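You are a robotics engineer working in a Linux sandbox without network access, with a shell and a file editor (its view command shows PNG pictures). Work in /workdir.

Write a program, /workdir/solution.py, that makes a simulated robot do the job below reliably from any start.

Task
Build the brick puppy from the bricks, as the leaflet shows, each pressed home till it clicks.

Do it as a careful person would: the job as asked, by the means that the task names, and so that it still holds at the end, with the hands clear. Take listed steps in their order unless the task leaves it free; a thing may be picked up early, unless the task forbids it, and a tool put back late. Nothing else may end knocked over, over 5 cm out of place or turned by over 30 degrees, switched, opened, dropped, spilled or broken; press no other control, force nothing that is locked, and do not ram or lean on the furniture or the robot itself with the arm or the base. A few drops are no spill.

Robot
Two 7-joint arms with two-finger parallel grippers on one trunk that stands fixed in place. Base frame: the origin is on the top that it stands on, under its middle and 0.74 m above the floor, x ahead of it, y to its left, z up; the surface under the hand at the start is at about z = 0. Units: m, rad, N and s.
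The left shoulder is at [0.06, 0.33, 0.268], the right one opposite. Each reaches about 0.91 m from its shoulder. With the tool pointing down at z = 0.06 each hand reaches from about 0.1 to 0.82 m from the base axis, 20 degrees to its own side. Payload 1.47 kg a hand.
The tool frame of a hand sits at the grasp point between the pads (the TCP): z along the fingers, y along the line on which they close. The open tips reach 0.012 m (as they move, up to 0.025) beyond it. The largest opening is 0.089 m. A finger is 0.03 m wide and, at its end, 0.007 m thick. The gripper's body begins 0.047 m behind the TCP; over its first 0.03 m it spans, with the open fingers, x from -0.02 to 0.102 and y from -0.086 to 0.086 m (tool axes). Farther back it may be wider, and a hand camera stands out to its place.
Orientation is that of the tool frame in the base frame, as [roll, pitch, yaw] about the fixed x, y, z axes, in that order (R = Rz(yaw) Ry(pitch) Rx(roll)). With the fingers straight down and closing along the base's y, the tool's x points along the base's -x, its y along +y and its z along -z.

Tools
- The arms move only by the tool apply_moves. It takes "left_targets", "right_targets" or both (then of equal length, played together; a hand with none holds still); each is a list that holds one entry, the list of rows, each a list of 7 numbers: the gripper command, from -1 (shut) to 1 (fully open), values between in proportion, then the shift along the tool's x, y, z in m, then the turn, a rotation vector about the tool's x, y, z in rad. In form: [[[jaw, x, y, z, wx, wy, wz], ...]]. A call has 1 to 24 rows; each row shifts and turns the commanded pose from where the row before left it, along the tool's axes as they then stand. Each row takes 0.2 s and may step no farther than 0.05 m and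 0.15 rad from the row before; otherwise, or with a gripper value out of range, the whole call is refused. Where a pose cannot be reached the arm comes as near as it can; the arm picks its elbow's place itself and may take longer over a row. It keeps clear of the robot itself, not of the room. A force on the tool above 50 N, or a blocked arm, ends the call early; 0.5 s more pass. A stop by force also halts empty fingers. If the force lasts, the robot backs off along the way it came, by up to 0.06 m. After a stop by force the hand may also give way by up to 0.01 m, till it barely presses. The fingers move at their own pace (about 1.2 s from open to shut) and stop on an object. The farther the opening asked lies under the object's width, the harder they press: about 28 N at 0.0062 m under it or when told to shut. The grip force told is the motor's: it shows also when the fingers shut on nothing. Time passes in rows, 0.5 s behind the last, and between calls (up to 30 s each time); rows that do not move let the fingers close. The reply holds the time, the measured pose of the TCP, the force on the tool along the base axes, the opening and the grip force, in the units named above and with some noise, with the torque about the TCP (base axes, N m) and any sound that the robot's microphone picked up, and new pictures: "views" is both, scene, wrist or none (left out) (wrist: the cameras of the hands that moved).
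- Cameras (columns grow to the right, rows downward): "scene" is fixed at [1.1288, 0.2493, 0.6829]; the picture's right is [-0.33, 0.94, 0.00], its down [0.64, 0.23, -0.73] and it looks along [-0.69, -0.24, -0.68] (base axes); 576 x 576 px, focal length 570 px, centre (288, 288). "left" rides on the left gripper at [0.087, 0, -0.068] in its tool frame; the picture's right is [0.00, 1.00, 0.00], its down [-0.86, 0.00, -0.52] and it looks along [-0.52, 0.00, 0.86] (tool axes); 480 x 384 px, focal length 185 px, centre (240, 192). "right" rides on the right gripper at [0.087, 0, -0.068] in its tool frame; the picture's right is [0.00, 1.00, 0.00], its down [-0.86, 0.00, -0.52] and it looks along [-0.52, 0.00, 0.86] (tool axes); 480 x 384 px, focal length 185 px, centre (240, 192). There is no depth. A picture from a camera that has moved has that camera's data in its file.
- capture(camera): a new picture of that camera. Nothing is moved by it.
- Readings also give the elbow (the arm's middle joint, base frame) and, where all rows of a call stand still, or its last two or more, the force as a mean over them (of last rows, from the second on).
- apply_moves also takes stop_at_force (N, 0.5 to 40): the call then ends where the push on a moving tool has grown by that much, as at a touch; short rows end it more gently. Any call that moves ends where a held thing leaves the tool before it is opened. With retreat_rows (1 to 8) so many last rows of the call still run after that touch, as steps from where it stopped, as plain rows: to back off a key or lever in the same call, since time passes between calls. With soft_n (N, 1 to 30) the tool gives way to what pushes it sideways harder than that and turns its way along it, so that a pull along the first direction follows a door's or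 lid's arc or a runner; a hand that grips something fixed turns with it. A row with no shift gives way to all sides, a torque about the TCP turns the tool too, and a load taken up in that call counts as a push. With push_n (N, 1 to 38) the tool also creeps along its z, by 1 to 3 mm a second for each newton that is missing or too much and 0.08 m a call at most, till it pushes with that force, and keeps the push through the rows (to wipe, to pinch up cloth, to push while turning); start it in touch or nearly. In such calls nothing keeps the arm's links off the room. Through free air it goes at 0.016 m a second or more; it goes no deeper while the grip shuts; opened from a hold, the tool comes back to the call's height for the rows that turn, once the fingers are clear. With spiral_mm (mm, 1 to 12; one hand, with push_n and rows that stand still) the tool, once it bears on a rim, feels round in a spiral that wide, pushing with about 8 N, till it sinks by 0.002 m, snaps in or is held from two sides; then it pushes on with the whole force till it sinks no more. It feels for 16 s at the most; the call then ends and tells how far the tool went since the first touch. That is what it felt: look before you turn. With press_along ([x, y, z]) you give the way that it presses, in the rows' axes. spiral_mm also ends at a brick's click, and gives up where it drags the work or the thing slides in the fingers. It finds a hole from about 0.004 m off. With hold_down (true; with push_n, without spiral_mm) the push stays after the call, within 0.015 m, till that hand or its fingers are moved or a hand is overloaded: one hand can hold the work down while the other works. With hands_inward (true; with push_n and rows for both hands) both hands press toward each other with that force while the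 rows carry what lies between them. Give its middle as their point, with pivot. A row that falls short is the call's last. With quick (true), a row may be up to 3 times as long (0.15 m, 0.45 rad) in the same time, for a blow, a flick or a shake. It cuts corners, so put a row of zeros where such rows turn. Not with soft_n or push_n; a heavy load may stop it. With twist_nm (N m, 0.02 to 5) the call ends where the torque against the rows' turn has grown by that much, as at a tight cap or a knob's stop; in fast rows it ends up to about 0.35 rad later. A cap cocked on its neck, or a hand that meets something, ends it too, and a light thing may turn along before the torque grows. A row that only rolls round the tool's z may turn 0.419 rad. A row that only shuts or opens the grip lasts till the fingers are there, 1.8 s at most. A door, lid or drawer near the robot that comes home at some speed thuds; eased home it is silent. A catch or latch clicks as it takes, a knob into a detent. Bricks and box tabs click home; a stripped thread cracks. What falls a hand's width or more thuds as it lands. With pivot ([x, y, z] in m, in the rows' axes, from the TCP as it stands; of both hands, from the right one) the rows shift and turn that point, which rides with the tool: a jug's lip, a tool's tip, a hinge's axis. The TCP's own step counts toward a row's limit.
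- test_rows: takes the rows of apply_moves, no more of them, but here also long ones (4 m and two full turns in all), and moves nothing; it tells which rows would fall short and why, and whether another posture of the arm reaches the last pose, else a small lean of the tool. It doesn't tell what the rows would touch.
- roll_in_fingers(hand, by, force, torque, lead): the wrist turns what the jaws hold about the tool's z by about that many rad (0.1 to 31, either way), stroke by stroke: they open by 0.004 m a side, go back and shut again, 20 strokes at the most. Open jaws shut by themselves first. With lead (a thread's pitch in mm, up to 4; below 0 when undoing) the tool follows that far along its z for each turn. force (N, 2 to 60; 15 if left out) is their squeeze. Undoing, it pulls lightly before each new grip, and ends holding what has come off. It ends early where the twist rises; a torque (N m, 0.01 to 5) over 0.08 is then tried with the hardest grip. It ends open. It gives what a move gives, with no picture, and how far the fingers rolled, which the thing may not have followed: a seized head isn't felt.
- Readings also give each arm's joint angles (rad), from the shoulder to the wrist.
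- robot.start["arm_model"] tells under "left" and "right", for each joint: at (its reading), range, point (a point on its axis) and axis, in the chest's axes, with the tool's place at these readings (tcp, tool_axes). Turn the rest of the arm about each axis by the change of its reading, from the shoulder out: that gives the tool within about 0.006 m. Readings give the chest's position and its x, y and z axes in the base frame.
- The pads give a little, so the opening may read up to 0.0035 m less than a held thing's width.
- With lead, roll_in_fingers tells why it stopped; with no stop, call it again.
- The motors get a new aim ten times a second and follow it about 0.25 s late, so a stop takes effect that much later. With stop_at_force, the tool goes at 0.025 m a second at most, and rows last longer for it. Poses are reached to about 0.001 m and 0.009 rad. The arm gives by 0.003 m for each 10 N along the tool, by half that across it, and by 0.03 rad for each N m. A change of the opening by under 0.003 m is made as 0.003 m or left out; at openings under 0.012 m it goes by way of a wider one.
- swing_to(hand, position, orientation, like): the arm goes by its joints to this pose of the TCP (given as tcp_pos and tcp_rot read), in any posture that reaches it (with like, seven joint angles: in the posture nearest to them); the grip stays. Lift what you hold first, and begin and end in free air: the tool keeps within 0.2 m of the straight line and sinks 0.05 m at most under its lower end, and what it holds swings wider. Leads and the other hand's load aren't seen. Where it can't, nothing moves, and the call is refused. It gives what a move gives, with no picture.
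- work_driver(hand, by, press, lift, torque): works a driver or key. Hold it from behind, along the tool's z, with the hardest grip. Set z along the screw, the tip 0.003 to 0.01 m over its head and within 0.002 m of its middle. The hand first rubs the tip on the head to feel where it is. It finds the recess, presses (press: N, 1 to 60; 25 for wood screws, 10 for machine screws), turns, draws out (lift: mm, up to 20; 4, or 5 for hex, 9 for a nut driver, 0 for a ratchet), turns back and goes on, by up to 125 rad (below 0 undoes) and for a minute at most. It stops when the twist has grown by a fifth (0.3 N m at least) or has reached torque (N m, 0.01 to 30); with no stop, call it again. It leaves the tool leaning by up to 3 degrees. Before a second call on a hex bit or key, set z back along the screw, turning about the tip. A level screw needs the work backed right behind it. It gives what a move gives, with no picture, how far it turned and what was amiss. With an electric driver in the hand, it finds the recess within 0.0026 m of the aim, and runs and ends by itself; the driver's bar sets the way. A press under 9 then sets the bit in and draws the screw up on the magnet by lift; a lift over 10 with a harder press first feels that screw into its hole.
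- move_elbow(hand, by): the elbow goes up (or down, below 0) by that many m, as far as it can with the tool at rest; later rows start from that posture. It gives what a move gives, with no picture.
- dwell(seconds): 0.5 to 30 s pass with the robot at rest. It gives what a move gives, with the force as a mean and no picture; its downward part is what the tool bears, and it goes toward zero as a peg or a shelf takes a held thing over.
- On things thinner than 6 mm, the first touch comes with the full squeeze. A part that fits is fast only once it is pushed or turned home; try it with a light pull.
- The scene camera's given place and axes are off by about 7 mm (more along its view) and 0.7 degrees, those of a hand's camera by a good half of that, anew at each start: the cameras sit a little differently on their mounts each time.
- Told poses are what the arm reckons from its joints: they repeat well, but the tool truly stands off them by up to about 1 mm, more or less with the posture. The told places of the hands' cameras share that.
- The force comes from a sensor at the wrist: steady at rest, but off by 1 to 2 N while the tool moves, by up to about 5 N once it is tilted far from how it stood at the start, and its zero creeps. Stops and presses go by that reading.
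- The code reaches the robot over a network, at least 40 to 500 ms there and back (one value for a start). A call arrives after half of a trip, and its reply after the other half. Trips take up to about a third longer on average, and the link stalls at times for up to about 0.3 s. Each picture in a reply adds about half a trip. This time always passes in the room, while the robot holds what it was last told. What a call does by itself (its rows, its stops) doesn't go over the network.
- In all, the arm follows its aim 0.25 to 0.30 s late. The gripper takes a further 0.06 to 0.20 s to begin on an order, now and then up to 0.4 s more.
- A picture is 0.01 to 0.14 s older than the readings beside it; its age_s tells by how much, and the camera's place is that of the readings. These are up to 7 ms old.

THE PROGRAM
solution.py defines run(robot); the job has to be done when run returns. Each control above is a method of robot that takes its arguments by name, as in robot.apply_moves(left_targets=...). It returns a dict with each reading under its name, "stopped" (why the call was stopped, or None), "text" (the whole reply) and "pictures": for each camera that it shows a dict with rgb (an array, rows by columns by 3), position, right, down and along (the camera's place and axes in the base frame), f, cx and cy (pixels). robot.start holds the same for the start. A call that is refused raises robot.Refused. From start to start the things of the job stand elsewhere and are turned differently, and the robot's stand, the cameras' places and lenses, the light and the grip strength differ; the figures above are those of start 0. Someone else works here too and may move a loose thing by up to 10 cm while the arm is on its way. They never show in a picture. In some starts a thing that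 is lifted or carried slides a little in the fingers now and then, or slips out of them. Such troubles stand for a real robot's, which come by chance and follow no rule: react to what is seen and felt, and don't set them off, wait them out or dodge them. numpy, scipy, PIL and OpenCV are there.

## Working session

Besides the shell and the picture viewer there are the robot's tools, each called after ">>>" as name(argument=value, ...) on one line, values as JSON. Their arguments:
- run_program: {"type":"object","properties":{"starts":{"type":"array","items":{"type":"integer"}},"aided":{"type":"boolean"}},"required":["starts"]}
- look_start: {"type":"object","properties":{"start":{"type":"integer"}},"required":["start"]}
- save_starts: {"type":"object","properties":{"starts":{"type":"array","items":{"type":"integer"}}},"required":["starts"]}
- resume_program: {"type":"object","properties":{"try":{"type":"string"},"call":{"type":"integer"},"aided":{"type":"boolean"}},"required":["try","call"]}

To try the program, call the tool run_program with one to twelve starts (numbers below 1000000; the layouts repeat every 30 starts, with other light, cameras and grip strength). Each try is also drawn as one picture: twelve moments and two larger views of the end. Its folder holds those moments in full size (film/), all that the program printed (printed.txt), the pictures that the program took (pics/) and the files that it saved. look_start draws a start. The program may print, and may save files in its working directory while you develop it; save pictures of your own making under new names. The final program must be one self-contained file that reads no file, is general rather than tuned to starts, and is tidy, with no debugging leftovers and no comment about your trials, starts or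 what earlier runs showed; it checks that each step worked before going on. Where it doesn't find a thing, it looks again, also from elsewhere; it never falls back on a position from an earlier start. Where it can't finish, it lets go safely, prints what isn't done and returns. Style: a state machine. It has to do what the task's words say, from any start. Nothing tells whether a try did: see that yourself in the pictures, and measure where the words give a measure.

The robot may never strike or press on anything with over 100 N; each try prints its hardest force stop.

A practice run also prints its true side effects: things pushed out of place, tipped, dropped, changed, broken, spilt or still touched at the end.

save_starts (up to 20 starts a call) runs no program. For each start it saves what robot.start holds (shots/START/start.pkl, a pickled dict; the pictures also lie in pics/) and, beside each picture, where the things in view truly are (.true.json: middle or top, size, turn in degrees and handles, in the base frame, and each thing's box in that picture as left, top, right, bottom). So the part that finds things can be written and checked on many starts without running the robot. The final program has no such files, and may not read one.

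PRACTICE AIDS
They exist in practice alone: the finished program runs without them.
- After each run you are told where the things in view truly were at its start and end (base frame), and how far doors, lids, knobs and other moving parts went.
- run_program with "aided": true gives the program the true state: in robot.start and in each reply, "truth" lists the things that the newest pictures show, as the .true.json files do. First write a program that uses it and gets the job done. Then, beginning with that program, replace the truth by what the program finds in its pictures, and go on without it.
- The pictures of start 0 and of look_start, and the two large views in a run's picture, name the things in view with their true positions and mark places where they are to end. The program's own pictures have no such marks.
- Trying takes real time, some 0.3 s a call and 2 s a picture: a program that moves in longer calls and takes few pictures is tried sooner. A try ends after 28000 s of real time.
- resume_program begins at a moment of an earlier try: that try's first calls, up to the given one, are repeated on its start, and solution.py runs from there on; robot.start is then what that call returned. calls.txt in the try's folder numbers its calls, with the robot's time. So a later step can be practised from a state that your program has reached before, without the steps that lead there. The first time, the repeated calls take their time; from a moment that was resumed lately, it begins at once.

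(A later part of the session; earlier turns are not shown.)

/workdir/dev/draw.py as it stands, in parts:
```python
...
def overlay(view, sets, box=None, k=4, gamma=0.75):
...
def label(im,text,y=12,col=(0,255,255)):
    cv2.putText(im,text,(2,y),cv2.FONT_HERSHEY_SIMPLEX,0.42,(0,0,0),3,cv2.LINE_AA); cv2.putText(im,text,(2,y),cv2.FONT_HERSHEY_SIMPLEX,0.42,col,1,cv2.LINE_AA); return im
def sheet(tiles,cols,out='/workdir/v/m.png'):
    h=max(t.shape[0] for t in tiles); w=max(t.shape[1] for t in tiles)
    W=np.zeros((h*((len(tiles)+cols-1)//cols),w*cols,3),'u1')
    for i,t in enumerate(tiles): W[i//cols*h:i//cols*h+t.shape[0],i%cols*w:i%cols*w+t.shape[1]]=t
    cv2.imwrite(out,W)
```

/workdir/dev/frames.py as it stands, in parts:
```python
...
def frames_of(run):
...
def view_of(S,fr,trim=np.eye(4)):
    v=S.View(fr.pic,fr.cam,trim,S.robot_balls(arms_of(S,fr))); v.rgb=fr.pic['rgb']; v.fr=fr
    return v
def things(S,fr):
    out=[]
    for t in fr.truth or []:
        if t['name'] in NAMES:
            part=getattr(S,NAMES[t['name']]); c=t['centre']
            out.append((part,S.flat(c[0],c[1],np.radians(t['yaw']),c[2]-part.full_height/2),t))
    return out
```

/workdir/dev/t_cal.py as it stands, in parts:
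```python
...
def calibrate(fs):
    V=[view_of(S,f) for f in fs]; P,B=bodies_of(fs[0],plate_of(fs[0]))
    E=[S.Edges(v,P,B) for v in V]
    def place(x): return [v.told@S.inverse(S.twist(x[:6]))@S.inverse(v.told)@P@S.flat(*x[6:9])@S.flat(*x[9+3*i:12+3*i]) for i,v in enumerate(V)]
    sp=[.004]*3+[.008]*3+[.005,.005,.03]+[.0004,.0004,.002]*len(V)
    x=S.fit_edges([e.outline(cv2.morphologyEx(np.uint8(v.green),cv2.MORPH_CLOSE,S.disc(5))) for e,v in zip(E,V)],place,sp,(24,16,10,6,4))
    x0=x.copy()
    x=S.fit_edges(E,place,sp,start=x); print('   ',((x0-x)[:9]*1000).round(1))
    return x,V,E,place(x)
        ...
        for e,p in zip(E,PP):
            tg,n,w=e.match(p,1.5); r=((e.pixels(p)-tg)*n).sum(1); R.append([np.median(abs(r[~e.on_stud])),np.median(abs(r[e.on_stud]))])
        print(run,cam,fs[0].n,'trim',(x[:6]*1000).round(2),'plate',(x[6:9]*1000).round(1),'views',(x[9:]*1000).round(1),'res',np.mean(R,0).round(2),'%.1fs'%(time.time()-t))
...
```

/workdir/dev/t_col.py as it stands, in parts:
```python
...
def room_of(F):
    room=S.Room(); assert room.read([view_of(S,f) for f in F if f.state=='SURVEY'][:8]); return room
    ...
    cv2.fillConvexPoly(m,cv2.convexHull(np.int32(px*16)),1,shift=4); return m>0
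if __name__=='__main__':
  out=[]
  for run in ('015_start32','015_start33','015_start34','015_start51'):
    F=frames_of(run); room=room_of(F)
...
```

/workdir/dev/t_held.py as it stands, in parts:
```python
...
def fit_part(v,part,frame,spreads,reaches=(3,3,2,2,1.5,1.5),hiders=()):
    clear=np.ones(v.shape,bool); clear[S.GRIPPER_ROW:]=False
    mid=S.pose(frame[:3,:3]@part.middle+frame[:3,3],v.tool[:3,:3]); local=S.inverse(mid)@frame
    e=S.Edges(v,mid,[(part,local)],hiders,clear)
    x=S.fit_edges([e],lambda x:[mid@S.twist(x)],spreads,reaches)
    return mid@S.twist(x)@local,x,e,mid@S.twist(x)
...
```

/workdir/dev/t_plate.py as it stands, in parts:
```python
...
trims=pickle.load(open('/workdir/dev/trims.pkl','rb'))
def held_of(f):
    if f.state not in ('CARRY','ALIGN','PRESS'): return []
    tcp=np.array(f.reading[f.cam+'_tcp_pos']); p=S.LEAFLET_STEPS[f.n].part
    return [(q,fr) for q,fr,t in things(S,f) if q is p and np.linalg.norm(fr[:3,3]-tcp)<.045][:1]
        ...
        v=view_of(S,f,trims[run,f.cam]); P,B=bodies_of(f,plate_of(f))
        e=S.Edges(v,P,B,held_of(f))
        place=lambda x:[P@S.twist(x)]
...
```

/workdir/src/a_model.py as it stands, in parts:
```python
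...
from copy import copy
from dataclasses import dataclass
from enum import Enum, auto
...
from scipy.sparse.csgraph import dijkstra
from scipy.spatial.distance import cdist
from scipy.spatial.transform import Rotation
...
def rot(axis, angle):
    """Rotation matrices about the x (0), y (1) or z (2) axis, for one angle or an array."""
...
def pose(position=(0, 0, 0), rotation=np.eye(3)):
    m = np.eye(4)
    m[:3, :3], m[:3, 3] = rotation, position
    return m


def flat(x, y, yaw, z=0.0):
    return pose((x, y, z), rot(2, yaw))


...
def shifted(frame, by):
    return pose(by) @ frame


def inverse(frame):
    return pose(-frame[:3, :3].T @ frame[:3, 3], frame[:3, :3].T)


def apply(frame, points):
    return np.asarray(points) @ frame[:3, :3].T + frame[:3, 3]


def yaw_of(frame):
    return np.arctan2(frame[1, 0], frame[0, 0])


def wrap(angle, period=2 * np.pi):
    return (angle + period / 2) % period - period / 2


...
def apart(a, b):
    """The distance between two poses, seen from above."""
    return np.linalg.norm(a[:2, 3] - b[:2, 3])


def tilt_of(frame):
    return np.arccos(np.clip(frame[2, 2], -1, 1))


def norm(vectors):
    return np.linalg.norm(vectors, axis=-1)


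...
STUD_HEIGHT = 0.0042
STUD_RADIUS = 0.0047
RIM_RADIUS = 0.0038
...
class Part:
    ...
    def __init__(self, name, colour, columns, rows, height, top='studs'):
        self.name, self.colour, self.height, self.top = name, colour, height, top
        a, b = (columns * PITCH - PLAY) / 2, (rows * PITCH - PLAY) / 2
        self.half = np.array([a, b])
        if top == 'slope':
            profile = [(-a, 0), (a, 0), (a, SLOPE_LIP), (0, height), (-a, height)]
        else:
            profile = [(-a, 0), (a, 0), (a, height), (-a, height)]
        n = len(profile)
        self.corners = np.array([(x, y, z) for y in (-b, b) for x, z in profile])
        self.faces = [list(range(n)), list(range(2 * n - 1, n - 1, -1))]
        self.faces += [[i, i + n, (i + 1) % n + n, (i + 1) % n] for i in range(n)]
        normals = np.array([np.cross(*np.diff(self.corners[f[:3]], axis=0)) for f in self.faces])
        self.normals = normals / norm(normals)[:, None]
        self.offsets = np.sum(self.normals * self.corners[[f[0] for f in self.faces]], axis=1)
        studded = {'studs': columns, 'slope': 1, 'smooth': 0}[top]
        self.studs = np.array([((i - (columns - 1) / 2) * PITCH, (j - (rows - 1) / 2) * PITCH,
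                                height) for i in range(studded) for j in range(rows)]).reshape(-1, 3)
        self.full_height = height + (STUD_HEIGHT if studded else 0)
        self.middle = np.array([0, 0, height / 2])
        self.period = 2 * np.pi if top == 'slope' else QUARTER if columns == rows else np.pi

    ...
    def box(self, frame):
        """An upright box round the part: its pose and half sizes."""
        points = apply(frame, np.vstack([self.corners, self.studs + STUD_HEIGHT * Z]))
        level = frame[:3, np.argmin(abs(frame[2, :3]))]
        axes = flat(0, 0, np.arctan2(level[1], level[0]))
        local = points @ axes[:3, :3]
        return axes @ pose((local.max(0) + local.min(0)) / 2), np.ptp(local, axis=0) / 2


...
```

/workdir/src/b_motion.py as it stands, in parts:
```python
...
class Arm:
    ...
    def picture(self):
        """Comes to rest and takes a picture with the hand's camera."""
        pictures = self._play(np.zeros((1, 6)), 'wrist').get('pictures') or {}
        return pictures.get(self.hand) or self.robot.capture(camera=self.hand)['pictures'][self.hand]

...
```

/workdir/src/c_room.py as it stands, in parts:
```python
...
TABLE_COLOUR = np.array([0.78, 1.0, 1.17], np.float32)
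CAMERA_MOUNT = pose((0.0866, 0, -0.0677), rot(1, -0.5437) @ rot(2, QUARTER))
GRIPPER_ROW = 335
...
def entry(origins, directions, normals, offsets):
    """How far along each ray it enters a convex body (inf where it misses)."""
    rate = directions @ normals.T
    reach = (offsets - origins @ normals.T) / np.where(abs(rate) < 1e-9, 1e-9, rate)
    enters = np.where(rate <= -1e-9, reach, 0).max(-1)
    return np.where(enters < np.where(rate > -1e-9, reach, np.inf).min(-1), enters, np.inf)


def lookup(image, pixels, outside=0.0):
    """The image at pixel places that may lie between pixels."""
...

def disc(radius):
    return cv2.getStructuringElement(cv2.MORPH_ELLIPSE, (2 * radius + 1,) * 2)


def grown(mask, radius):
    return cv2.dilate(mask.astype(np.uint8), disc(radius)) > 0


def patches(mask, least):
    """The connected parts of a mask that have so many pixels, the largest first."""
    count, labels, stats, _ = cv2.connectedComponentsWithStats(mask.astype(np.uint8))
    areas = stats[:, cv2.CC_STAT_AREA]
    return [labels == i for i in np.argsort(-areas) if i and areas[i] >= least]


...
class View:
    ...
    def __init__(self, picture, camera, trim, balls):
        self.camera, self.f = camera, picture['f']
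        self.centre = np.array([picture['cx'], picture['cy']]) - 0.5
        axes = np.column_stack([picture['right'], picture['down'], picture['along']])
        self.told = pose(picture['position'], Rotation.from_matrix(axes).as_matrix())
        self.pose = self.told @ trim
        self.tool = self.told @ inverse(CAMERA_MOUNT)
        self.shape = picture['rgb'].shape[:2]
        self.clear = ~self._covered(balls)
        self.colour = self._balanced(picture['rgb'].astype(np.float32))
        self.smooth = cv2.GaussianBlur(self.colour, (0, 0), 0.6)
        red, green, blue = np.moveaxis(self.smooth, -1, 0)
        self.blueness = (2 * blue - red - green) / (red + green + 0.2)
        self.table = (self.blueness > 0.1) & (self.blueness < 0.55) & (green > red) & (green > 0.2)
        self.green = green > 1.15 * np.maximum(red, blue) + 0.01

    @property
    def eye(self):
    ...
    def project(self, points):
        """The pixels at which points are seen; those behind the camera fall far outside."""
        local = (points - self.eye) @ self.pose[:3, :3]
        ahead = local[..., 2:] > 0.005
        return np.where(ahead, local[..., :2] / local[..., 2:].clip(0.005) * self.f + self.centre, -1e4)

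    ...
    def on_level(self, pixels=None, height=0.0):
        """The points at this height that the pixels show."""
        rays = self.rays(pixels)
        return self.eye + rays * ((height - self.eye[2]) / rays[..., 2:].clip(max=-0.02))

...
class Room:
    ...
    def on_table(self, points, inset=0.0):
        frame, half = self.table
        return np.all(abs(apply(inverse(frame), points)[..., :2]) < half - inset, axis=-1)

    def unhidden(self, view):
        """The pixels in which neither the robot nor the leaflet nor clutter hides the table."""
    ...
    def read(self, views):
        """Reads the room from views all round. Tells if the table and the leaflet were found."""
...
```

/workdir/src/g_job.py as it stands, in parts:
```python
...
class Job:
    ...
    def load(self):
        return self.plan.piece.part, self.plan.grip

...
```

```bash
cd /workdir; cat > src/d_fit.py <<'EOF'


# ----------------------------------------------------------------------------------------------
# Fitting the parts' edges to pictures
# ----------------------------------------------------------------------------------------------

EDGE_SPACING = 0.002
STUD_POINTS = 16
EDGE_SPREAD = 1.8           # px; wide, since the errors of neighbouring points go together
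FINE_REACHES = (3, 3, 2, 2, 1.5, 1.5)
OUTLINE_REACHES = (24, 16, 10, 6, 4)
OUTER, INNER, RIM = range(3)


@cache
def part_edges(part):
    """Points on the part's edges, with their directions and the two faces that meet there."""
    points, tangents, faces = [], [], []
    for i, j in combinations(range(len(part.faces)), 2):
        ends = part.corners[sorted(set(part.faces[i]) & set(part.faces[j]))]
        if len(ends) == 2:
            count = round(norm(ends[1] - ends[0]) / EDGE_SPACING)
            points.append(np.linspace(*ends, count + 1)[1:-1])
            tangents += [(ends[1] - ends[0]) / count] * (count - 1)
            faces += [(i, j)] * (count - 1)
    return np.vstack(points), np.array(tangents), np.array(faces)


@cache
def stud_rims(part):
    """Points along the rims of the part's studs, with their directions."""
    axes = rot(2, np.arange(STUD_POINTS) * 2 * np.pi / STUD_POINTS) * RIM_RADIUS
    points = part.studs[:, None] + axes[:, :, 0] + STUD_HEIGHT * Z
    return points.reshape(-1, 3), np.tile(axes[:, :, 1] * 2 * np.pi / STUD_POINTS, (len(part.studs), 1))


def facing_edges(part, frame, eye):
    """The edge points that the part turns to the eye, with their directions and kinds."""
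    eye = apply(inverse(frame), eye)
    points, tangents, faces = part_edges(part)
    facing = (part.normals @ eye > part.offsets)[faces].sum(1)
    rays = (eye - points) / norm(eye - points)[:, None]
    to_studs = part.studs + 0.001 * Z - points[:, None]
    ahead = np.sum(to_studs * rays[:, None], axis=-1).clip(0)
    seen = (facing > 0) & (norm(to_studs - ahead[..., None] * rays[:, None]) > STUD_RADIUS).all(1)
    rims, turns = stud_rims(part)
    open_rims = np.full(len(rims), eye[2] > part.full_height + 0.2 * norm(eye))
    return (apply(frame, np.vstack([points[seen], rims[open_rims]])),
            np.vstack([tangents[seen], turns[open_rims]]) @ frame[:3, :3].T,
            np.r_[np.where(facing[seen] == 1, OUTER, INNER), np.full(open_rims.sum(), RIM)])


def hides(part, frame, eye, points, margin):
    """Which of the points the part, grown by the margin, hides from the eye."""
    eye, points = apply(inverse(frame), eye), apply(inverse(frame), points)
    return entry(eye, points - eye, part.normals, part.offsets + margin) < 1


class Edges:
    """The edge points that a view shows of some bodies (part, pose), in a frame that they share.

    frame: where that frame is thought to be; clear: the pixels that may be used;
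    hiders: other bodies, with their poses in the base frame.
    """

    def __init__(self, view, frame, bodies, clear, hiders=()):
        self.view, self.image, eye = view, view.smooth, apply(inverse(frame), view.eye)
        found = [facing_edges(part, place, eye) for part, place in bodies]
        self.body = np.repeat(np.arange(len(bodies)), [len(points) for points, _, _ in found])
        self.points, self.tangents, self.kind = map(np.concatenate, zip(*found))
        self.keep(lookup(clear, self.pixels(frame)) > 0.99)
        for part, place in hiders:
            self.keep(~hides(part, inverse(frame) @ place, eye, self.points, 0.002))
        for part, place in bodies:
            self.keep(~hides(part, place, eye, self.points, -0.0003))

    def keep(self, which):
        self.points, self.tangents = self.points[which], self.tangents[which]
        self.kind, self.body = self.kind[which], self.body[which]

    def outline(self, mask):
        """The first body's outer edges alone, to be matched with the border of a mask."""
        other = copy(self)
        other.image = cv2.GaussianBlur(np.float32(mask), (0, 0), 1.2)[..., None].repeat(3, -1)
        other.keep((self.body == 0) & (self.kind == OUTER))
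        return other

    def pixels(self, frame):
        return self.view.project(apply(frame, self.points))

    def _responses(self, frame, reach):
        """How clear an edge, or a bright rim, lies across each point, at steps of half a pixel."""
        pixels = self.pixels(frame)
        along = self.view.project(apply(frame, self.points + self.tangents)) - pixels
        lengths = norm(along).clip(1e-6)
        normals = along[:, ::-1] * [1, -1] / lengths[:, None]
        offsets = np.arange(-reach - 2, reach + 2.1, 0.5)
        colours = lookup(self.image, pixels[:, None] + offsets[:, None] * normals[:, None], np.nan)
        light = colours.mean(-1)
        steps = norm((colours[:, 4:-2] - colours[:, 2:-4]) @ SHADOWS_DAMPED)
        ridges = (light[:, 3:-3] - (light[:, :-6] + light[:, 6:]) / 2).clip(0)
        response = np.where(self.kind[:, None] == RIM, ridges, steps) / faintest(light.mean(1, keepdims=True))
        return pixels, normals, lengths, np.nan_to_num(response)

    def match(self, frame, reach):
        """The nearest clear edge across each point: its pixel, its normal and how sure it is."""
        pixels, normals, _, response = self._responses(frame, reach)
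        before, here, after = response[:, :-2], response[:, 1:-1], response[:, 2:]
        offsets = np.arange(-reach, reach + 0.1, 0.5)
        merit = here * (here >= np.maximum(before, after)) * np.exp(-(offsets / reach) ** 2)
        best = np.arange(len(pixels)), merit.argmax(1)
        bend = (2 * here - before - after)[best].clip(1e-6)
        offset = offsets[best[1]] + (0.25 * (after - before)[best] / bend).clip(-0.25, 0.25)
        return pixels + offset[:, None] * normals, normals, sureness(merit[best])

    def support(self, frame):
        """How well the picture bears out each point (0 to 1), and the px of edge that it stands for."""
        targets, normals, sure = self.match(frame, 2)
        miss = np.sum((targets - self.pixels(frame)) * normals, axis=1)
        return sure * np.exp(-(miss / 0.9) ** 2), self._responses(frame, 0)[2]

    def agreement(self, frame, *kinds):
        """The mean support of the points of these kinds."""
        support, lengths = self.support(frame)
        lengths = lengths * np.isin(self.kind, kinds)
        return support @ lengths / (lengths.sum() + 1)

    def merit(self, frame):
        """The length of edge that the picture bears out, less what chance would give."""
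        support, lengths = self.support(frame)
        return (support - np.array([0.4, 0.15, 0.2])[self.kind]) @ lengths


def fit_edges(sightings, place, spreads, reaches=FINE_REACHES, start=0.0):
    """Finds the numbers for which the edges of the sightings lie best on those of their pictures.

    place(numbers) gives a pose for each sighting; the numbers keep near zero, by their spreads.
    """
    spreads = np.asarray(spreads, float)
    numbers = np.zeros(len(spreads)) + start
    for reach in reaches:
        matches = [edges.match(frame, reach) for edges, frame in zip(sightings, place(numbers))]
        targets, normals, sure = map(np.concatenate, zip(*matches))

        def misses(numbers):
            pixels = [edges.pixels(frame) for edges, frame in zip(sightings, place(numbers))]
            return np.sum((np.vstack(pixels) - targets) * normals, axis=1)

        miss = misses(numbers)
        slopes = np.array([misses(numbers + nudge) - miss for nudge in np.diag(0.01 * spreads)]) / 0.01
        step = np.zeros(len(spreads))
        for _ in range(4):
            weights = sure / (EDGE_SPREAD * (1 + ((miss + step @ slopes) / (0.35 * reach)) ** 2)) ** 2
            step = -np.linalg.solve(slopes * weights @ slopes.T + np.eye(len(spreads)),
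                                    slopes * weights @ miss + numbers / spreads)
        numbers = numbers + step * spreads
    return numbers


# ----------------------------------------------------------------------------------------------
# Finding parts without knowing where they are
# ----------------------------------------------------------------------------------------------

# For each colour, the mean and the spread of log(red / green), log(green / blue) and log(red).
COLOURS = {
    'white': ((0.06, 0.02, 0.3), (0.05, 0.06, 0.25)), 'beige': ((0.15, 0.29, 0.3), (0.05, 0.07, 0.25)),
    'orange': ((0.72, 0.68, 0.3), (0.17, 0.3, 0.2)), 'red': ((1.6, 0.08, 0.05), (0.35, 0.09, 0.25)),
    'brown': ((0.5, 0.39, -0.7), (0.15, 0.18, 0.32)), 'black': ((0.04, 0.06, -1.8), (0.06, 0.07, 0.5)),
}
TUMBLED_COST = 6


def silhouette(view, part, frame):
    pixels = view.project(apply(frame, part.hull))
    mask = np.zeros(view.shape, np.uint8)
    if pixels.min() > -5000:
        cv2.fillConvexPoly(mask, cv2.convexHull(np.int32(pixels * 16)), 1, shift=4)
    return mask > 0


def colour_costs(view, mask):
    """How badly each colour suits these pixels. Glare whitens them, so the warmest are judged."""
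    pixels = view.smooth[mask]
    if len(pixels) < 5:
        return dict.fromkeys(COLOURS, 0.0)
    warmth = pixels[:, 0] - pixels[:, 2]
    red, green, blue = np.log(pixels[warmth >= np.percentile(warmth, 60)].mean(0) + 0.05)
    means, spreads = np.moveaxis(np.array(list(COLOURS.values())), 1, 0)
    misses = ((red - green, green - blue, red) - means) / spreads
    return dict(zip(COLOURS, np.log1p(np.sum(misses ** 2, axis=1) / 6) * 4))


@cache
def rests(part):
    """The poses in which the part can lie on the table, the upright one first."""
    planes, found = ConvexHull(part.hull).equations, {}
    for *down, offset in sorted(planes, key=lambda plane: plane[2]):
        height = -offset - down @ part.middle
        if (planes @ np.r_[part.middle + height * np.array(down), 1]).max() < 1e-6:
            axes = Rotation.align_vectors([-Z], [down])[0].as_matrix()
            kind = np.round([1000 * height, 10 * down[2], down[1] * (part.top == 'slope')]) + 0
            found.setdefault(tuple(kind), pose(height * Z, axes) @ pose(-part.middle))
    return list(found.values())


class Patch:
    """A square of a level surface, drawn from above as a view shows it.

    evidence: for each pixel, from -1 (bare surface) to 1 (covered by what is looked for).
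    """

    def __init__(self, view, evidence, middle, half, cell):
        self.view, self.middle, self.cell = view, middle, cell
        steps = np.arange(-round(half / cell), round(half / cell) + 1) * cell
        pixels = view.project(middle + np.stack(np.meshgrid(steps, steps, [0]), axis=-1)[:, :, 0])
        colours = lookup(view.smooth, pixels, np.nan)
        down, right = np.gradient(colours @ SHADOWS_DAMPED, axis=(0, 1))
        doubled = np.sum((right + 1j * down) ** 2, axis=-1) / (2 * faintest(colours.mean(-1))) ** 2
        doubled = np.nan_to_num(doubled) / (1 + abs(np.nan_to_num(doubled)))
        self.image = np.float32(np.dstack([lookup(evidence, pixels), doubled.real, doubled.imag]))

    def best_place(self, part, frame, edge_weight):
        """Slides the part, so turned, over the patch. Gives its best score and its pose there."""
        frame, eye = shifted(frame, self.middle), self.view.eye
        rays = apply(frame, part.hull) - eye
        cast = (eye + rays * (self.middle[2] - eye[2]) / rays[:, 2:] - self.middle)[:, :2] / self.cell
        corner = np.floor(cast.min(0)) - 1
        polygon = cv2.approxPolyDP(cv2.convexHull(np.int32((cast - corner) * 16)), 8, True)[:, 0]
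        kernel = np.zeros((*np.int32(cast.max(0) - corner + 3)[::-1], 3), np.float32)
        if max(kernel.shape) >= len(self.image):
            return -np.inf, frame
        cv2.fillConvexPoly(kernel, polygon, (1, 0, 0), shift=4)
        for a, b in zip(polygon, np.roll(polygon, 1, axis=0)):
            doubled = -edge_weight * np.exp(2j * np.arctan2(*(b - a)[::-1]))
            cv2.line(kernel, a.tolist(), b.tolist(), (0.5, doubled.real, doubled.imag), shift=4)
        _, score, _, at = cv2.minMaxLoc(cv2.matchTemplate(self.image, kernel, cv2.TM_CCORR))
        shift = (at - corner - len(self.image) // 2) * self.cell
        return score, shifted(frame, np.r_[shift * (1 - part.middle[2] / (eye[2] - self.middle[2])), 0])

    def best_places(self, part, rest, edge_weight, turn=np.radians(10)):
        """The scores and poses of the part, so lying, at the yaws that suit it best."""
        period = part.period if abs(rest[2, 2]) > 0.99 else 2 * np.pi
        tries = [self.best_place(part, flat(0, 0, yaw) @ rest, edge_weight)
                 for yaw in np.arange(0, period - 0.01, turn)]
        scores = np.array([score for score, _ in tries])
        peaks = (scores >= np.roll(scores, 1)) & (scores >= np.roll(scores, -1)) & np.isfinite(scores)
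        return [tries[i] for i in np.argsort(-scores) if peaks[i]][:4]


@dataclass(eq=False)
class Fit:
    """A part fitted to a picture."""
    part: Part
    pose: np.ndarray
    mask: np.ndarray
    merit: float
    outer: float            # the support of its outline


def fit_lying(view, part, frame, evidence, clear):
    """Fits a part that lies on a level surface near this pose."""
    middle = pose(apply(frame, part.middle))
    edges = Edges(view, middle, [(part, inverse(middle) @ frame)], clear)
    moved = middle @ flat(*fit_edges([edges], lambda x: [middle @ flat(*x)], (0.004, 0.004, 0.15), (3, 2, 2, 1.5)))
    frame = moved @ inverse(middle) @ frame
    mask = silhouette(view, part, frame)
    merit = edges.merit(moved) + evidence[mask].sum() * norm(middle[:3, 3] - view.eye) / view.f / 0.006
    return Fit(part, frame, mask, merit - TUMBLED_COST * (tilt_of(frame) > 0.1), edges.agreement(moved, OUTER))


def fit_blob(view, evidence, clear, blob, level, lyings):
    """For each of these ways of lying (part, rest) that may explain the blob, its best fit."""
    ground = view.on_level(np.argwhere(blob)[:, ::-1], level + 0.008)
    middle = ground.mean(0) - 0.008 * Z
    patch = Patch(view, np.where(grown(blob, 4), evidence, evidence.clip(max=0)), middle,
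                  min(norm(ground - middle).max(), 0.08) + 0.055, 0.002)
    places, fits = {}, {}
    for part, rest in lyings:
        key = part.shape, rest.tobytes()
        if key not in places:
            places[key] = patch.best_places(part, rest, 2.5)
    top = max((score for found in places.values() for score, _ in found), default=0)
    for part, rest in lyings:
        key = part.shape, rest.tobytes()
        if key not in fits:
            fits[key] = [fit_lying(view, part, frame, evidence, clear)
                         for score, frame in places[key] if score > 0.7 * top]
        if fits[key]:
            yield replace(max(fits[key], key=lambda fit: fit.merit), part=part)
EOF
python - <<'EOF'
p='/workdir/src/a_model.py'; s=open(p).read()
s=s.replace("from dataclasses import dataclass","from dataclasses import dataclass, field, replace").replace("from scipy.spatial.distance","from scipy.spatial import ConvexHull\nfrom scipy.spatial.distance")
s=s.replace("""        self.middle = np.array([0, 0, height / 2])
""","""        stud_tops = self.studs[:, None] + STUD_HEIGHT * Z + rot(2, np.arange(8) * np.pi / 4) @ X * STUD_RADIUS
        points = np.vstack([self.corners, stud_tops.reshape(-1, 3)])
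        self.hull = points[ConvexHull(points).vertices]
        self.middle = np.array([0, 0, height / 2])
        self.shape = columns, rows, height, top
""").replace("points = apply(frame, np.vstack([self.corners, self.studs + STUD_HEIGHT * Z]))","points = apply(frame, self.hull)")
open(p,'w').write(s)
p='/workdir/src/c_room.py'; s=open(p).read()
s=s.replace("CAMERA_MOUNT =","SHADOWS_DAMPED = np.eye(3) - 0.65 * np.outer(TABLE_COLOUR, TABLE_COLOUR) / (TABLE_COLOUR @ TABLE_COLOUR)\nCAMERA_MOUNT =")
s=s.replace('''def disc(radius):''','''def faintest(light):
    """The least step in colour that counts as an edge, at this brightness."""
    return 0.015 + 0.06 * light


def sureness(response):
    return response ** 2 / (response ** 2 + 1)


def disc(radius):''')
s=s.replace("""        self.green = green > 1.15 * np.maximum(red, blue) + 0.01
""","""        self.green = green > 1.15 * np.maximum(red, blue) + 0.01
        self.foreign = np.maximum((0.08 - self.blueness) / 0.07, (0.27 - green) / 0.15).clip(-1, 1)
""")
open(p,'w').write(s)
for p in ('t_cal','t_plate','t_held'):
    p='/workdir/dev/%s.py'%p; s=open(p).read()
    s=s.replace("S.Edges(v,P,B)","S.Edges(v,P,B,v.clear)").replace("S.Edges(v,P,B,held_of(f))","S.Edges(v,P,B,v.clear,held_of(f))").replace("hiders,clear)","clear,hiders)").replace("e.on_stud","(e.kind==2)")
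    open(p,'w').write(s)
EOF
cat > dev/t_find.py <<'EOF'
from t_col import *
def find(v,room,hidden,lyings):
    clear=room.unhidden(v)&~hidden
    ground=v.on_level(); on=room.on_table(ground,0.01)&(v.rays()[...,2]<-.35)
    ev=v.foreign*(clear&on); out=[]
    size=(v.f/np.linalg.norm(ground-v.eye,axis=-1))**2
    todo=S.patches(cv2.morphologyEx(np.uint8(ev>0),cv2.MORPH_OPEN,np.ones((2,2))),15)
    while todo:
        blob=todo.pop(0)
        if (1/size[blob]).sum()<0.0003: continue
        fits=list(S.fit_blob(v,ev,clear,blob,0,lyings))
        if not fits: continue
        best=max(fits,key=lambda f:f.merit)
        cc=S.colour_costs(v,best.mask&clear&~S.grown(~best.mask,1))
        out.append((fits,cc,(best.mask&clear).sum()/best.mask.sum()))
        if best.merit>0 and (best.mask&blob).sum()>10:
            ev=ev*~S.grown(best.mask,1); todo=S.patches(blob&~S.grown(best.mask,2),15)+todo
    return out
if __name__=='__main__':
  rows=[]; tiles=[]
  for run in sys.argv[2:]:
    F=frames_of(run); room=room_of(F); t0=time.time(); k=0
    for f in F:
        if f.state not in sys.argv[1].split(','): continue
        if f.n>12 and run=='015_start32': continue
        v=view_of(S,f,trims.get((run,f.cam),np.eye(4)) if f.state!='SURVEY' else np.eye(4)); T=things(S,f); k+=1
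        hid=np.zeros(v.shape,bool)
        for p,fr,t in T:
            if p is S.BASE or fr[2,3]>.003: hid|=S.silhouette(v,p,fr)
        hid=S.grown(hid,3); clear=room.unhidden(v)&~hid
        out=find(v,room,hid,[(p,S.rests(p)[0]) for p in S.PARTS]); used=set()
        for fits,cc,vis in out:
            b=max(fits,key=lambda x:x.merit-4*cc[x.part.colour]); near=[(i,p,fr) for i,(p,fr,t) in enumerate(T) if p is not S.BASE and fr[2,3]<.003 and S.apart(fr,b.pose)<.025]
            d=np.linalg.norm(b.pose[:3,3]-v.eye)
            if near:
                i,p,fr=near[0]; used.add(i); right=[x for x in fits if x.part is p]; other=[x for x in fits if x.part.shape!=p.shape]
                rows.append(dict(run=run,file=f.file,d=d,vis=vis,true=p.name,got=b.part.name,merit=b.merit,outer=b.outer,cc=cc[b.part.colour],margin=(right[0].merit if right else -99)-max([x.merit for x in other],default=-99),
                   err=S.apart(fr,b.pose),yaw=abs(S.wrap(S.yaw_of(fr)-S.yaw_of(b.pose),p.period))))
                bad=b.part is not p or rows[-1]['yaw']>.2
            else: rows.append(dict(run=run,file=f.file,d=d,vis=vis,true=None,got=b.part.name,merit=b.merit,outer=b.outer,cc=cc[b.part.colour])); bad=b.outer>.4 and b.merit>10
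            if bad and vis>.6 and (d<.35 or f.state=='SURVEY'):
                c=v.project(b.pose[None,:3,3])[0].astype(int).clip(40,[440,344]); e=S.Edges(v,b.pose,[(b.part,np.eye(4))],clear)
                im=overlay(v,[(e.pixels(b.pose),(0,0,255))],(c[0]-40,c[1]-40,c[0]+40,c[1]+40),k=3); r=rows[-1]
                label(im,f"{r['true']}"); label(im,f"{r['got']}",26); tiles.append(label(im,f"d{d:.2f} m{b.merit:.0f} o{b.outer:.2f} v{vis:.2f} c{r['cc']:.1f}",232))
        for i,(p,fr,t) in enumerate(T):
            m=S.silhouette(v,p,fr); px=v.project(S.apply(fr,p.corners))
            if i not in used and p is not S.BASE and fr[2,3]<.003 and m.any() and clear[m].mean()>.9 and px.min()>0 and (px<[479,335]).all():
                rows.append(dict(run=run,file=f.file,d=np.linalg.norm(fr[:3,3]-v.eye),vis=1,true=p.name,got=None))
    print(run,k,'views %.1f s each'%((time.time()-t0)/k))
  pickle.dump(rows,open('/workdir/dev/rows.pkl','wb'))
  for lo,hi in ((0,.22),(.22,.32),(.32,.45),(.45,.6),(.6,2)):
    R=[r for r in rows if lo<=r['d']<hi and r['vis']>.9]; G=[r for r in R if r['true'] and r['got']==r['true']]; Fp=[r for r in R if not r['true']]
    if G: print(lo,hi,'ok',len(G),'wrong',sum(bool(r['true'] and r['got'] and r['got']!=r['true']) for r in R),'missed',sum(not r['got'] for r in R),'false',len(Fp),'yawbad',sum(r['yaw']>.2 for r in G),
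      'err',np.percentile([r['err']*1e3 for r in G],[50,95]).round(1),'outer',np.percentile([r['outer'] for r in G],[0,5,50]).round(2),'merit',np.percentile([r['merit'] for r in G],[0,5,50]).round(0),'margin',np.percentile([r['margin'] for r in G],[5,50]).round(0),
      'false outer/merit',np.percentile([r['outer'] for r in Fp]+[0],[50,90,100]).round(2),np.percentile([r['merit'] for r in Fp]+[0],[50,90,100]).round(0))
  if tiles: sheet(tiles[:48],8)
  print(len(tiles),'bad')
EOF
OMP_NUM_THREADS=1 timeout 550 python dev/t_find.py APPROACH 015_start32 015_start33 015_start34 015_start51
```

```text
015_start32 15 views 1.4 s each
015_start33 19 views 1.3 s each
015_start34 15 views 2.2 s each
015_start51 16 views 1.2 s each
0 0.22 ok 98 wrong 6 missed 0 false 4 yawbad 0 err [0.8 1.5] outer [0.32 0.54 0.75] merit [ 42. 207. 345.] margin [21. 69.] false outer/merit [0.01 0.04 0.05] [-28.  11.  18.]
0.22 0.32 ok 52 wrong 3 missed 0 false 6 yawbad 0 err [0.9 1.9] outer [0.44 0.49 0.73] merit [ 76. 130. 327.] margin [ 1. 39.] false outer/merit [0.01 0.24 0.5 ] [  0.  85. 114.]
0.32 0.45 ok 20 wrong 1 missed 2 false 7 yawbad 0 err [1.9 3.4] outer [0.53 0.57 0.71] merit [ 80. 104. 222.] margin [ 1. 27.] false outer/merit [0.03 0.09 0.09] [ -5. 143. 149.]
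0.45 0.6 ok 1 wrong 3 missed 2 false 1 yawbad 0 err [4. 4.] outer [0.83 0.83 0.83] merit [112. 112. 112.] margin [6. 6.] false outer/merit [0.01 0.01 0.01] [-15.  -3.   0.]
12 bad/workdir/src/d_fit.py:218: RuntimeWarning: invalid value encountered in divide
  doubled = np.sum((right + 1j * down) ** 2, axis=-1) / (2 * faintest(colours.mean(-1))) ** 2
```

View /workdir/v/m.png

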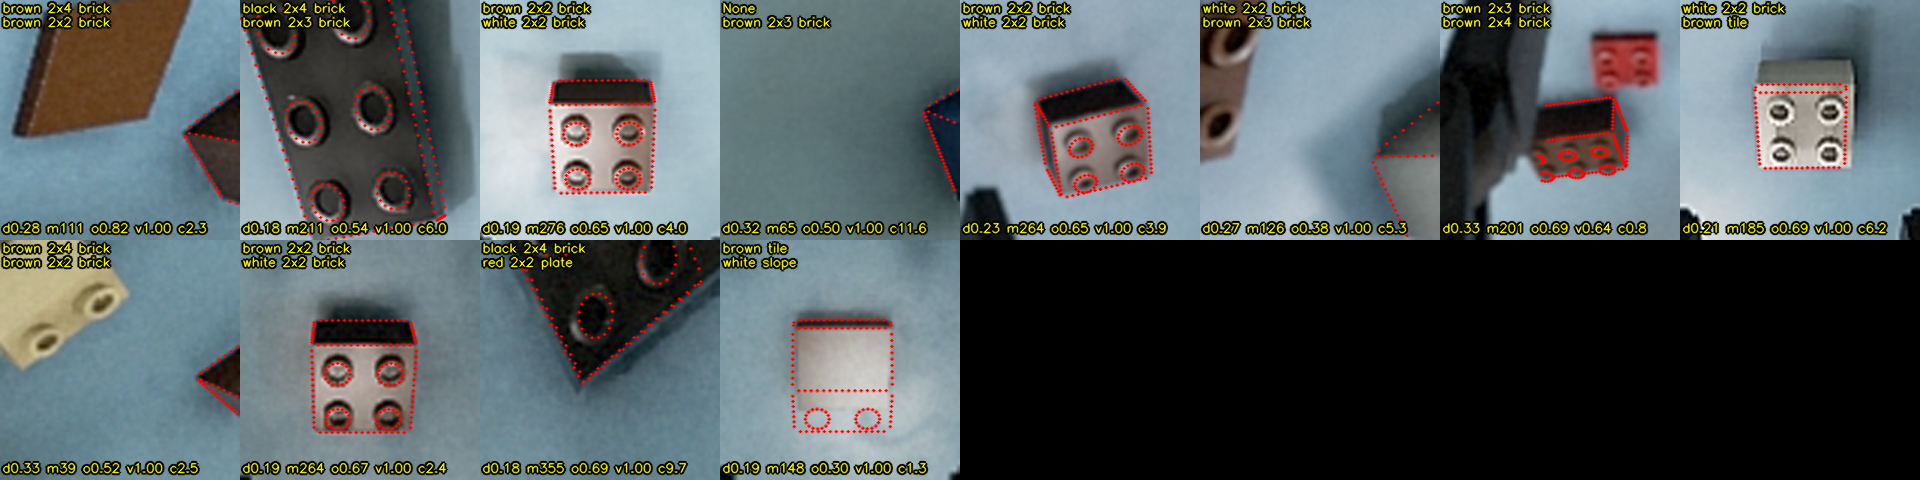

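```bash
cd /workdir; cat > /tmp/a.py <<'EOF'
import sys; sys.path.insert(0,'dev')
from t_col import *
R=pickle.load(open('dev/rows.pkl','rb')); files=[r['file'] for r in R if r['true'] and r['got'] and r['d']<.22 and (r['got']!=r['true'] or r['outer']<.5)]
files+=['/workdir/runs/015_start51/pics/548_left.png','/workdir/runs/015_start33/pics/662_right.png','/workdir/runs/015_start33/pics/311_left.png','/workdir/runs/015_start32/pics/579_left.png']
tiles=[]
for run in ('015_start32','015_start33','015_start34','015_start51'):
    for f in frames_of(run):
        if f.file in files:
            v=view_of(S,f); c=(slice(90,260),slice(160,320))
            tiles.append(np.vstack([(v.smooth[c][...,::-1]*150).clip(0,255).astype('u1'),cv2.applyColorMap(np.uint8((v.blueness[c]*300+128).clip(0,255)),cv2.COLORMAP_TURBO),np.uint8(127+127*v.foreign[c])[...,None].repeat(3,-1)]))
sheet(tiles,12)
EOF
OMP_NUM_THREADS=1 python /tmp/a.py
```

```text
(no output)
```

View /workdir/v/m.png

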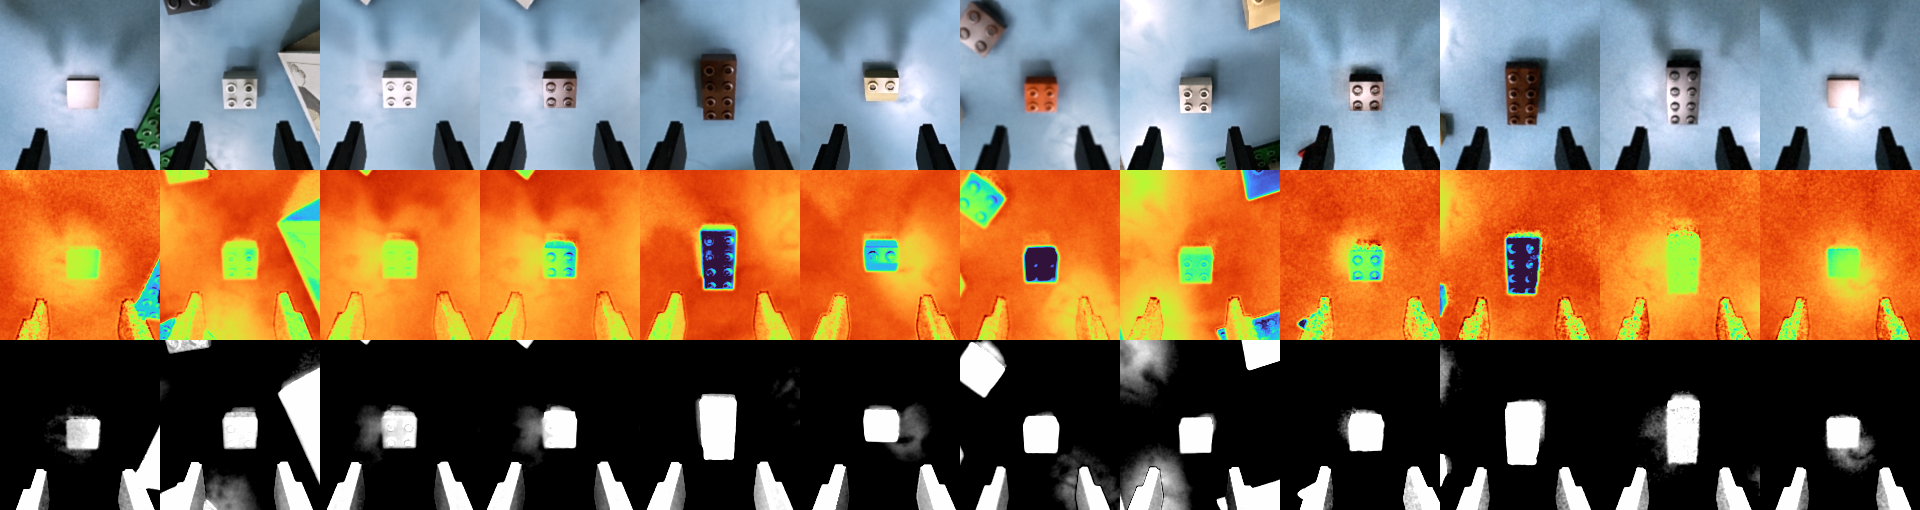

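```bash
cd /workdir; cat > /tmp/a.py <<'EOF'
import pickle,numpy as np,cv2
np.set_printoptions(precision=2,suppress=True,linewidth=150)
D=pickle.load(open('/workdir/dev/cols.pkl','rb'))
C=['white','beige','orange','brown','red','black']; y=np.array([C.index(d[3]) for d in D])
def f(px):
    w=px[:,0]-px[:,2]; m=np.log(px[w>=np.percentile(w,60)].mean(0)+.05); return [m[0]-m[1],m[1]-m[2],m[0],np.log(np.percentile(px[:,0],8)+.05)]
X=np.array([f(d[5]) for d in D])
for k in range(6): print(C[k],np.percentile(X[y==k],[0,2,16,50,84,98,100],axis=0).T)
glare=np.array([(2*d[6][2]-d[6][0]-d[6][1])/(d[6][0]+d[6][1]+.2) for d in D])
for i in np.where((y>1)&(X[:,0]<.22)&(X[:,2]>-.8))[0]: print(D[i][2],'%.2f'%D[i][4],X[i],'ring %.2f %.2f'%(glare[i],D[i][6][1]))
print(np.percentile(glare,[5,25,50,75]))
EOF
python /tmp/a.py
```

```text
white [[ 0.    0.02  0.04  0.06  0.08  0.09  0.1 ]
 [-0.05 -0.03 -0.02  0.02  0.07  0.11  0.12]
 [-0.12  0.04  0.17  0.36  0.47  0.57  0.61]
 [-1.1  -1.04 -0.78 -0.36  0.19  0.39  0.46]]
beige [[ 0.08  0.1   0.12  0.15  0.17  0.19  0.2 ]
 [ 0.18  0.19  0.24  0.28  0.31  0.39  0.43]
 [-0.17 -0.03  0.23  0.36  0.48  0.54  0.66]
 [-1.49 -1.37 -1.12 -0.8  -0.08  0.24  0.29]]
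orange [[ 0.37  0.37  0.48  0.72  0.83  0.9   0.94]
 [ 0.09  0.1   0.22  0.68  0.95  1.04  1.05]
 [ 0.01  0.05  0.23  0.33  0.42  0.61  0.65]
 [-1.1  -1.07 -0.84 -0.69 -0.11  0.13  0.13]]
brown [[ 0.08  0.13  0.33  0.5   0.6   0.71  0.81]
 [-0.03 -0.    0.17  0.39  0.54  0.7   0.82]
 [-1.4  -1.16 -0.89 -0.66 -0.31  0.09  0.43]
 [-2.62 -2.45 -2.1  -1.63 -0.95 -0.36  0.11]]
red [[ 0.71  0.89  1.41  1.64  1.8   1.92  1.95]
 [-0.04 -0.02  0.03  0.08  0.13  0.19  0.2 ]
 [-0.45 -0.25 -0.11  0.07  0.18  0.28  0.46]
 [-1.46 -1.31 -0.88 -0.5  -0.21 -0.    0.14]]
black [[-0.01 -0.01  0.02  0.04  0.07  0.12  0.14]
 [-0.04 -0.02  0.    0.06  0.09  0.12  0.14]
 [-2.51 -2.51 -2.26 -1.83 -1.47 -0.66  0.27]
 [-2.91 -2.85 -2.72 -2.57 -2.07 -1.92 -1.89]]
brown 2x3 brick 0.47 [ 0.17  0.02  0.01 -0.82] ring 0.18 1.15
brown 2x3 brick 0.52 [ 0.19  0.04 -0.05 -1.49] ring 0.18 1.31
brown 2x3 brick 0.20 [ 0.2   0.05 -0.18 -1.97] ring 0.17 1.07
brown tile 0.19 [ 0.09 -0.03  0.41 -0.18] ring 0.17 1.36
brown 2x3 brick 0.49 [ 0.14 -0.01 -0.27 -1.58] ring 0.20 1.00
brown 2x2 brick 0.76 [ 0.14  0.02 -0.35 -2.08] ring 0.11 1.39
brown 2x2 brick 0.79 [ 0.09 -0.01 -0.25 -2.22] ring 0.10 1.33
brown 2x3 brick 0.61 [ 0.15 -0.   -0.33 -1.61] ring 0.21 1.04
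brown 2x2 brick 0.60 [ 0.12  0.01 -0.34 -2.14] ring 0.17 1.07
brown tile 0.20 [ 0.08 -0.02  0.25 -0.47] ring 0.17 1.18
brown 2x3 brick 0.19 [ 0.18  0.03 -0.42 -2.03] ring 0.23 0.86
brown 2x2 brick 0.30 [ 0.2   0.09 -0.73 -2.41] ring 0.19 1.23
brown 2x2 brick 0.19 [ 0.2   0.03 -0.14 -1.71] ring 0.20 1.22
brown 2x3 brick 0.48 [ 0.19  0.04 -0.3  -1.57] ring 0.17 1.06
brown 2x2 brick 0.54 [ 0.14  0.01 -0.37 -1.48] ring 0.17 0.99
brown tile 0.47 [0.13 0.   0.35 0.11] ring 0.16 1.30
brown 2x2 brick 0.23 [ 0.19  0.03 -0.15 -2.25] ring 0.20 1.13
brown 2x2 brick 0.19 [ 0.19  0.04 -0.24 -1.18] ring 0.24 0.97
brown 2x3 brick 0.20 [ 0.22  0.05 -0.12 -1.52] ring 0.18 1.22
brown 2x3 brick 0.44 [ 0.18  0.03 -0.06 -0.41] ring 0.17 1.20
brown 2x2 brick 0.49 [ 0.13 -0.    0.22 -1.79] ring 0.16 1.41
brown 2x2 brick 0.39 [ 0.15  0.02 -0.17 -1.82] ring 0.13 1.82
brown 2x3 brick 0.25 [ 0.14  0.01 -0.17 -2.51] ring 0.17 1.06
brown 2x3 brick 0.23 [ 0.21  0.06 -0.28 -2.4 ] ring 0.15 0.81
brown 2x3 brick 0.23 [ 0.09 -0.01 -0.05 -2.51] ring 0.15 0.93
brown 2x2 brick 0.19 [ 0.17  0.01  0.11 -2.29] ring 0.19 1.14
black 2x4 brick 0.20 [ 0.07 -0.04  0.27 -1.89] ring 0.17 1.25
brown tile 0.19 [ 0.13 -0.    0.43  0.11] ring 0.16 1.28
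[0.17 0.24 0.27 0.29]
```

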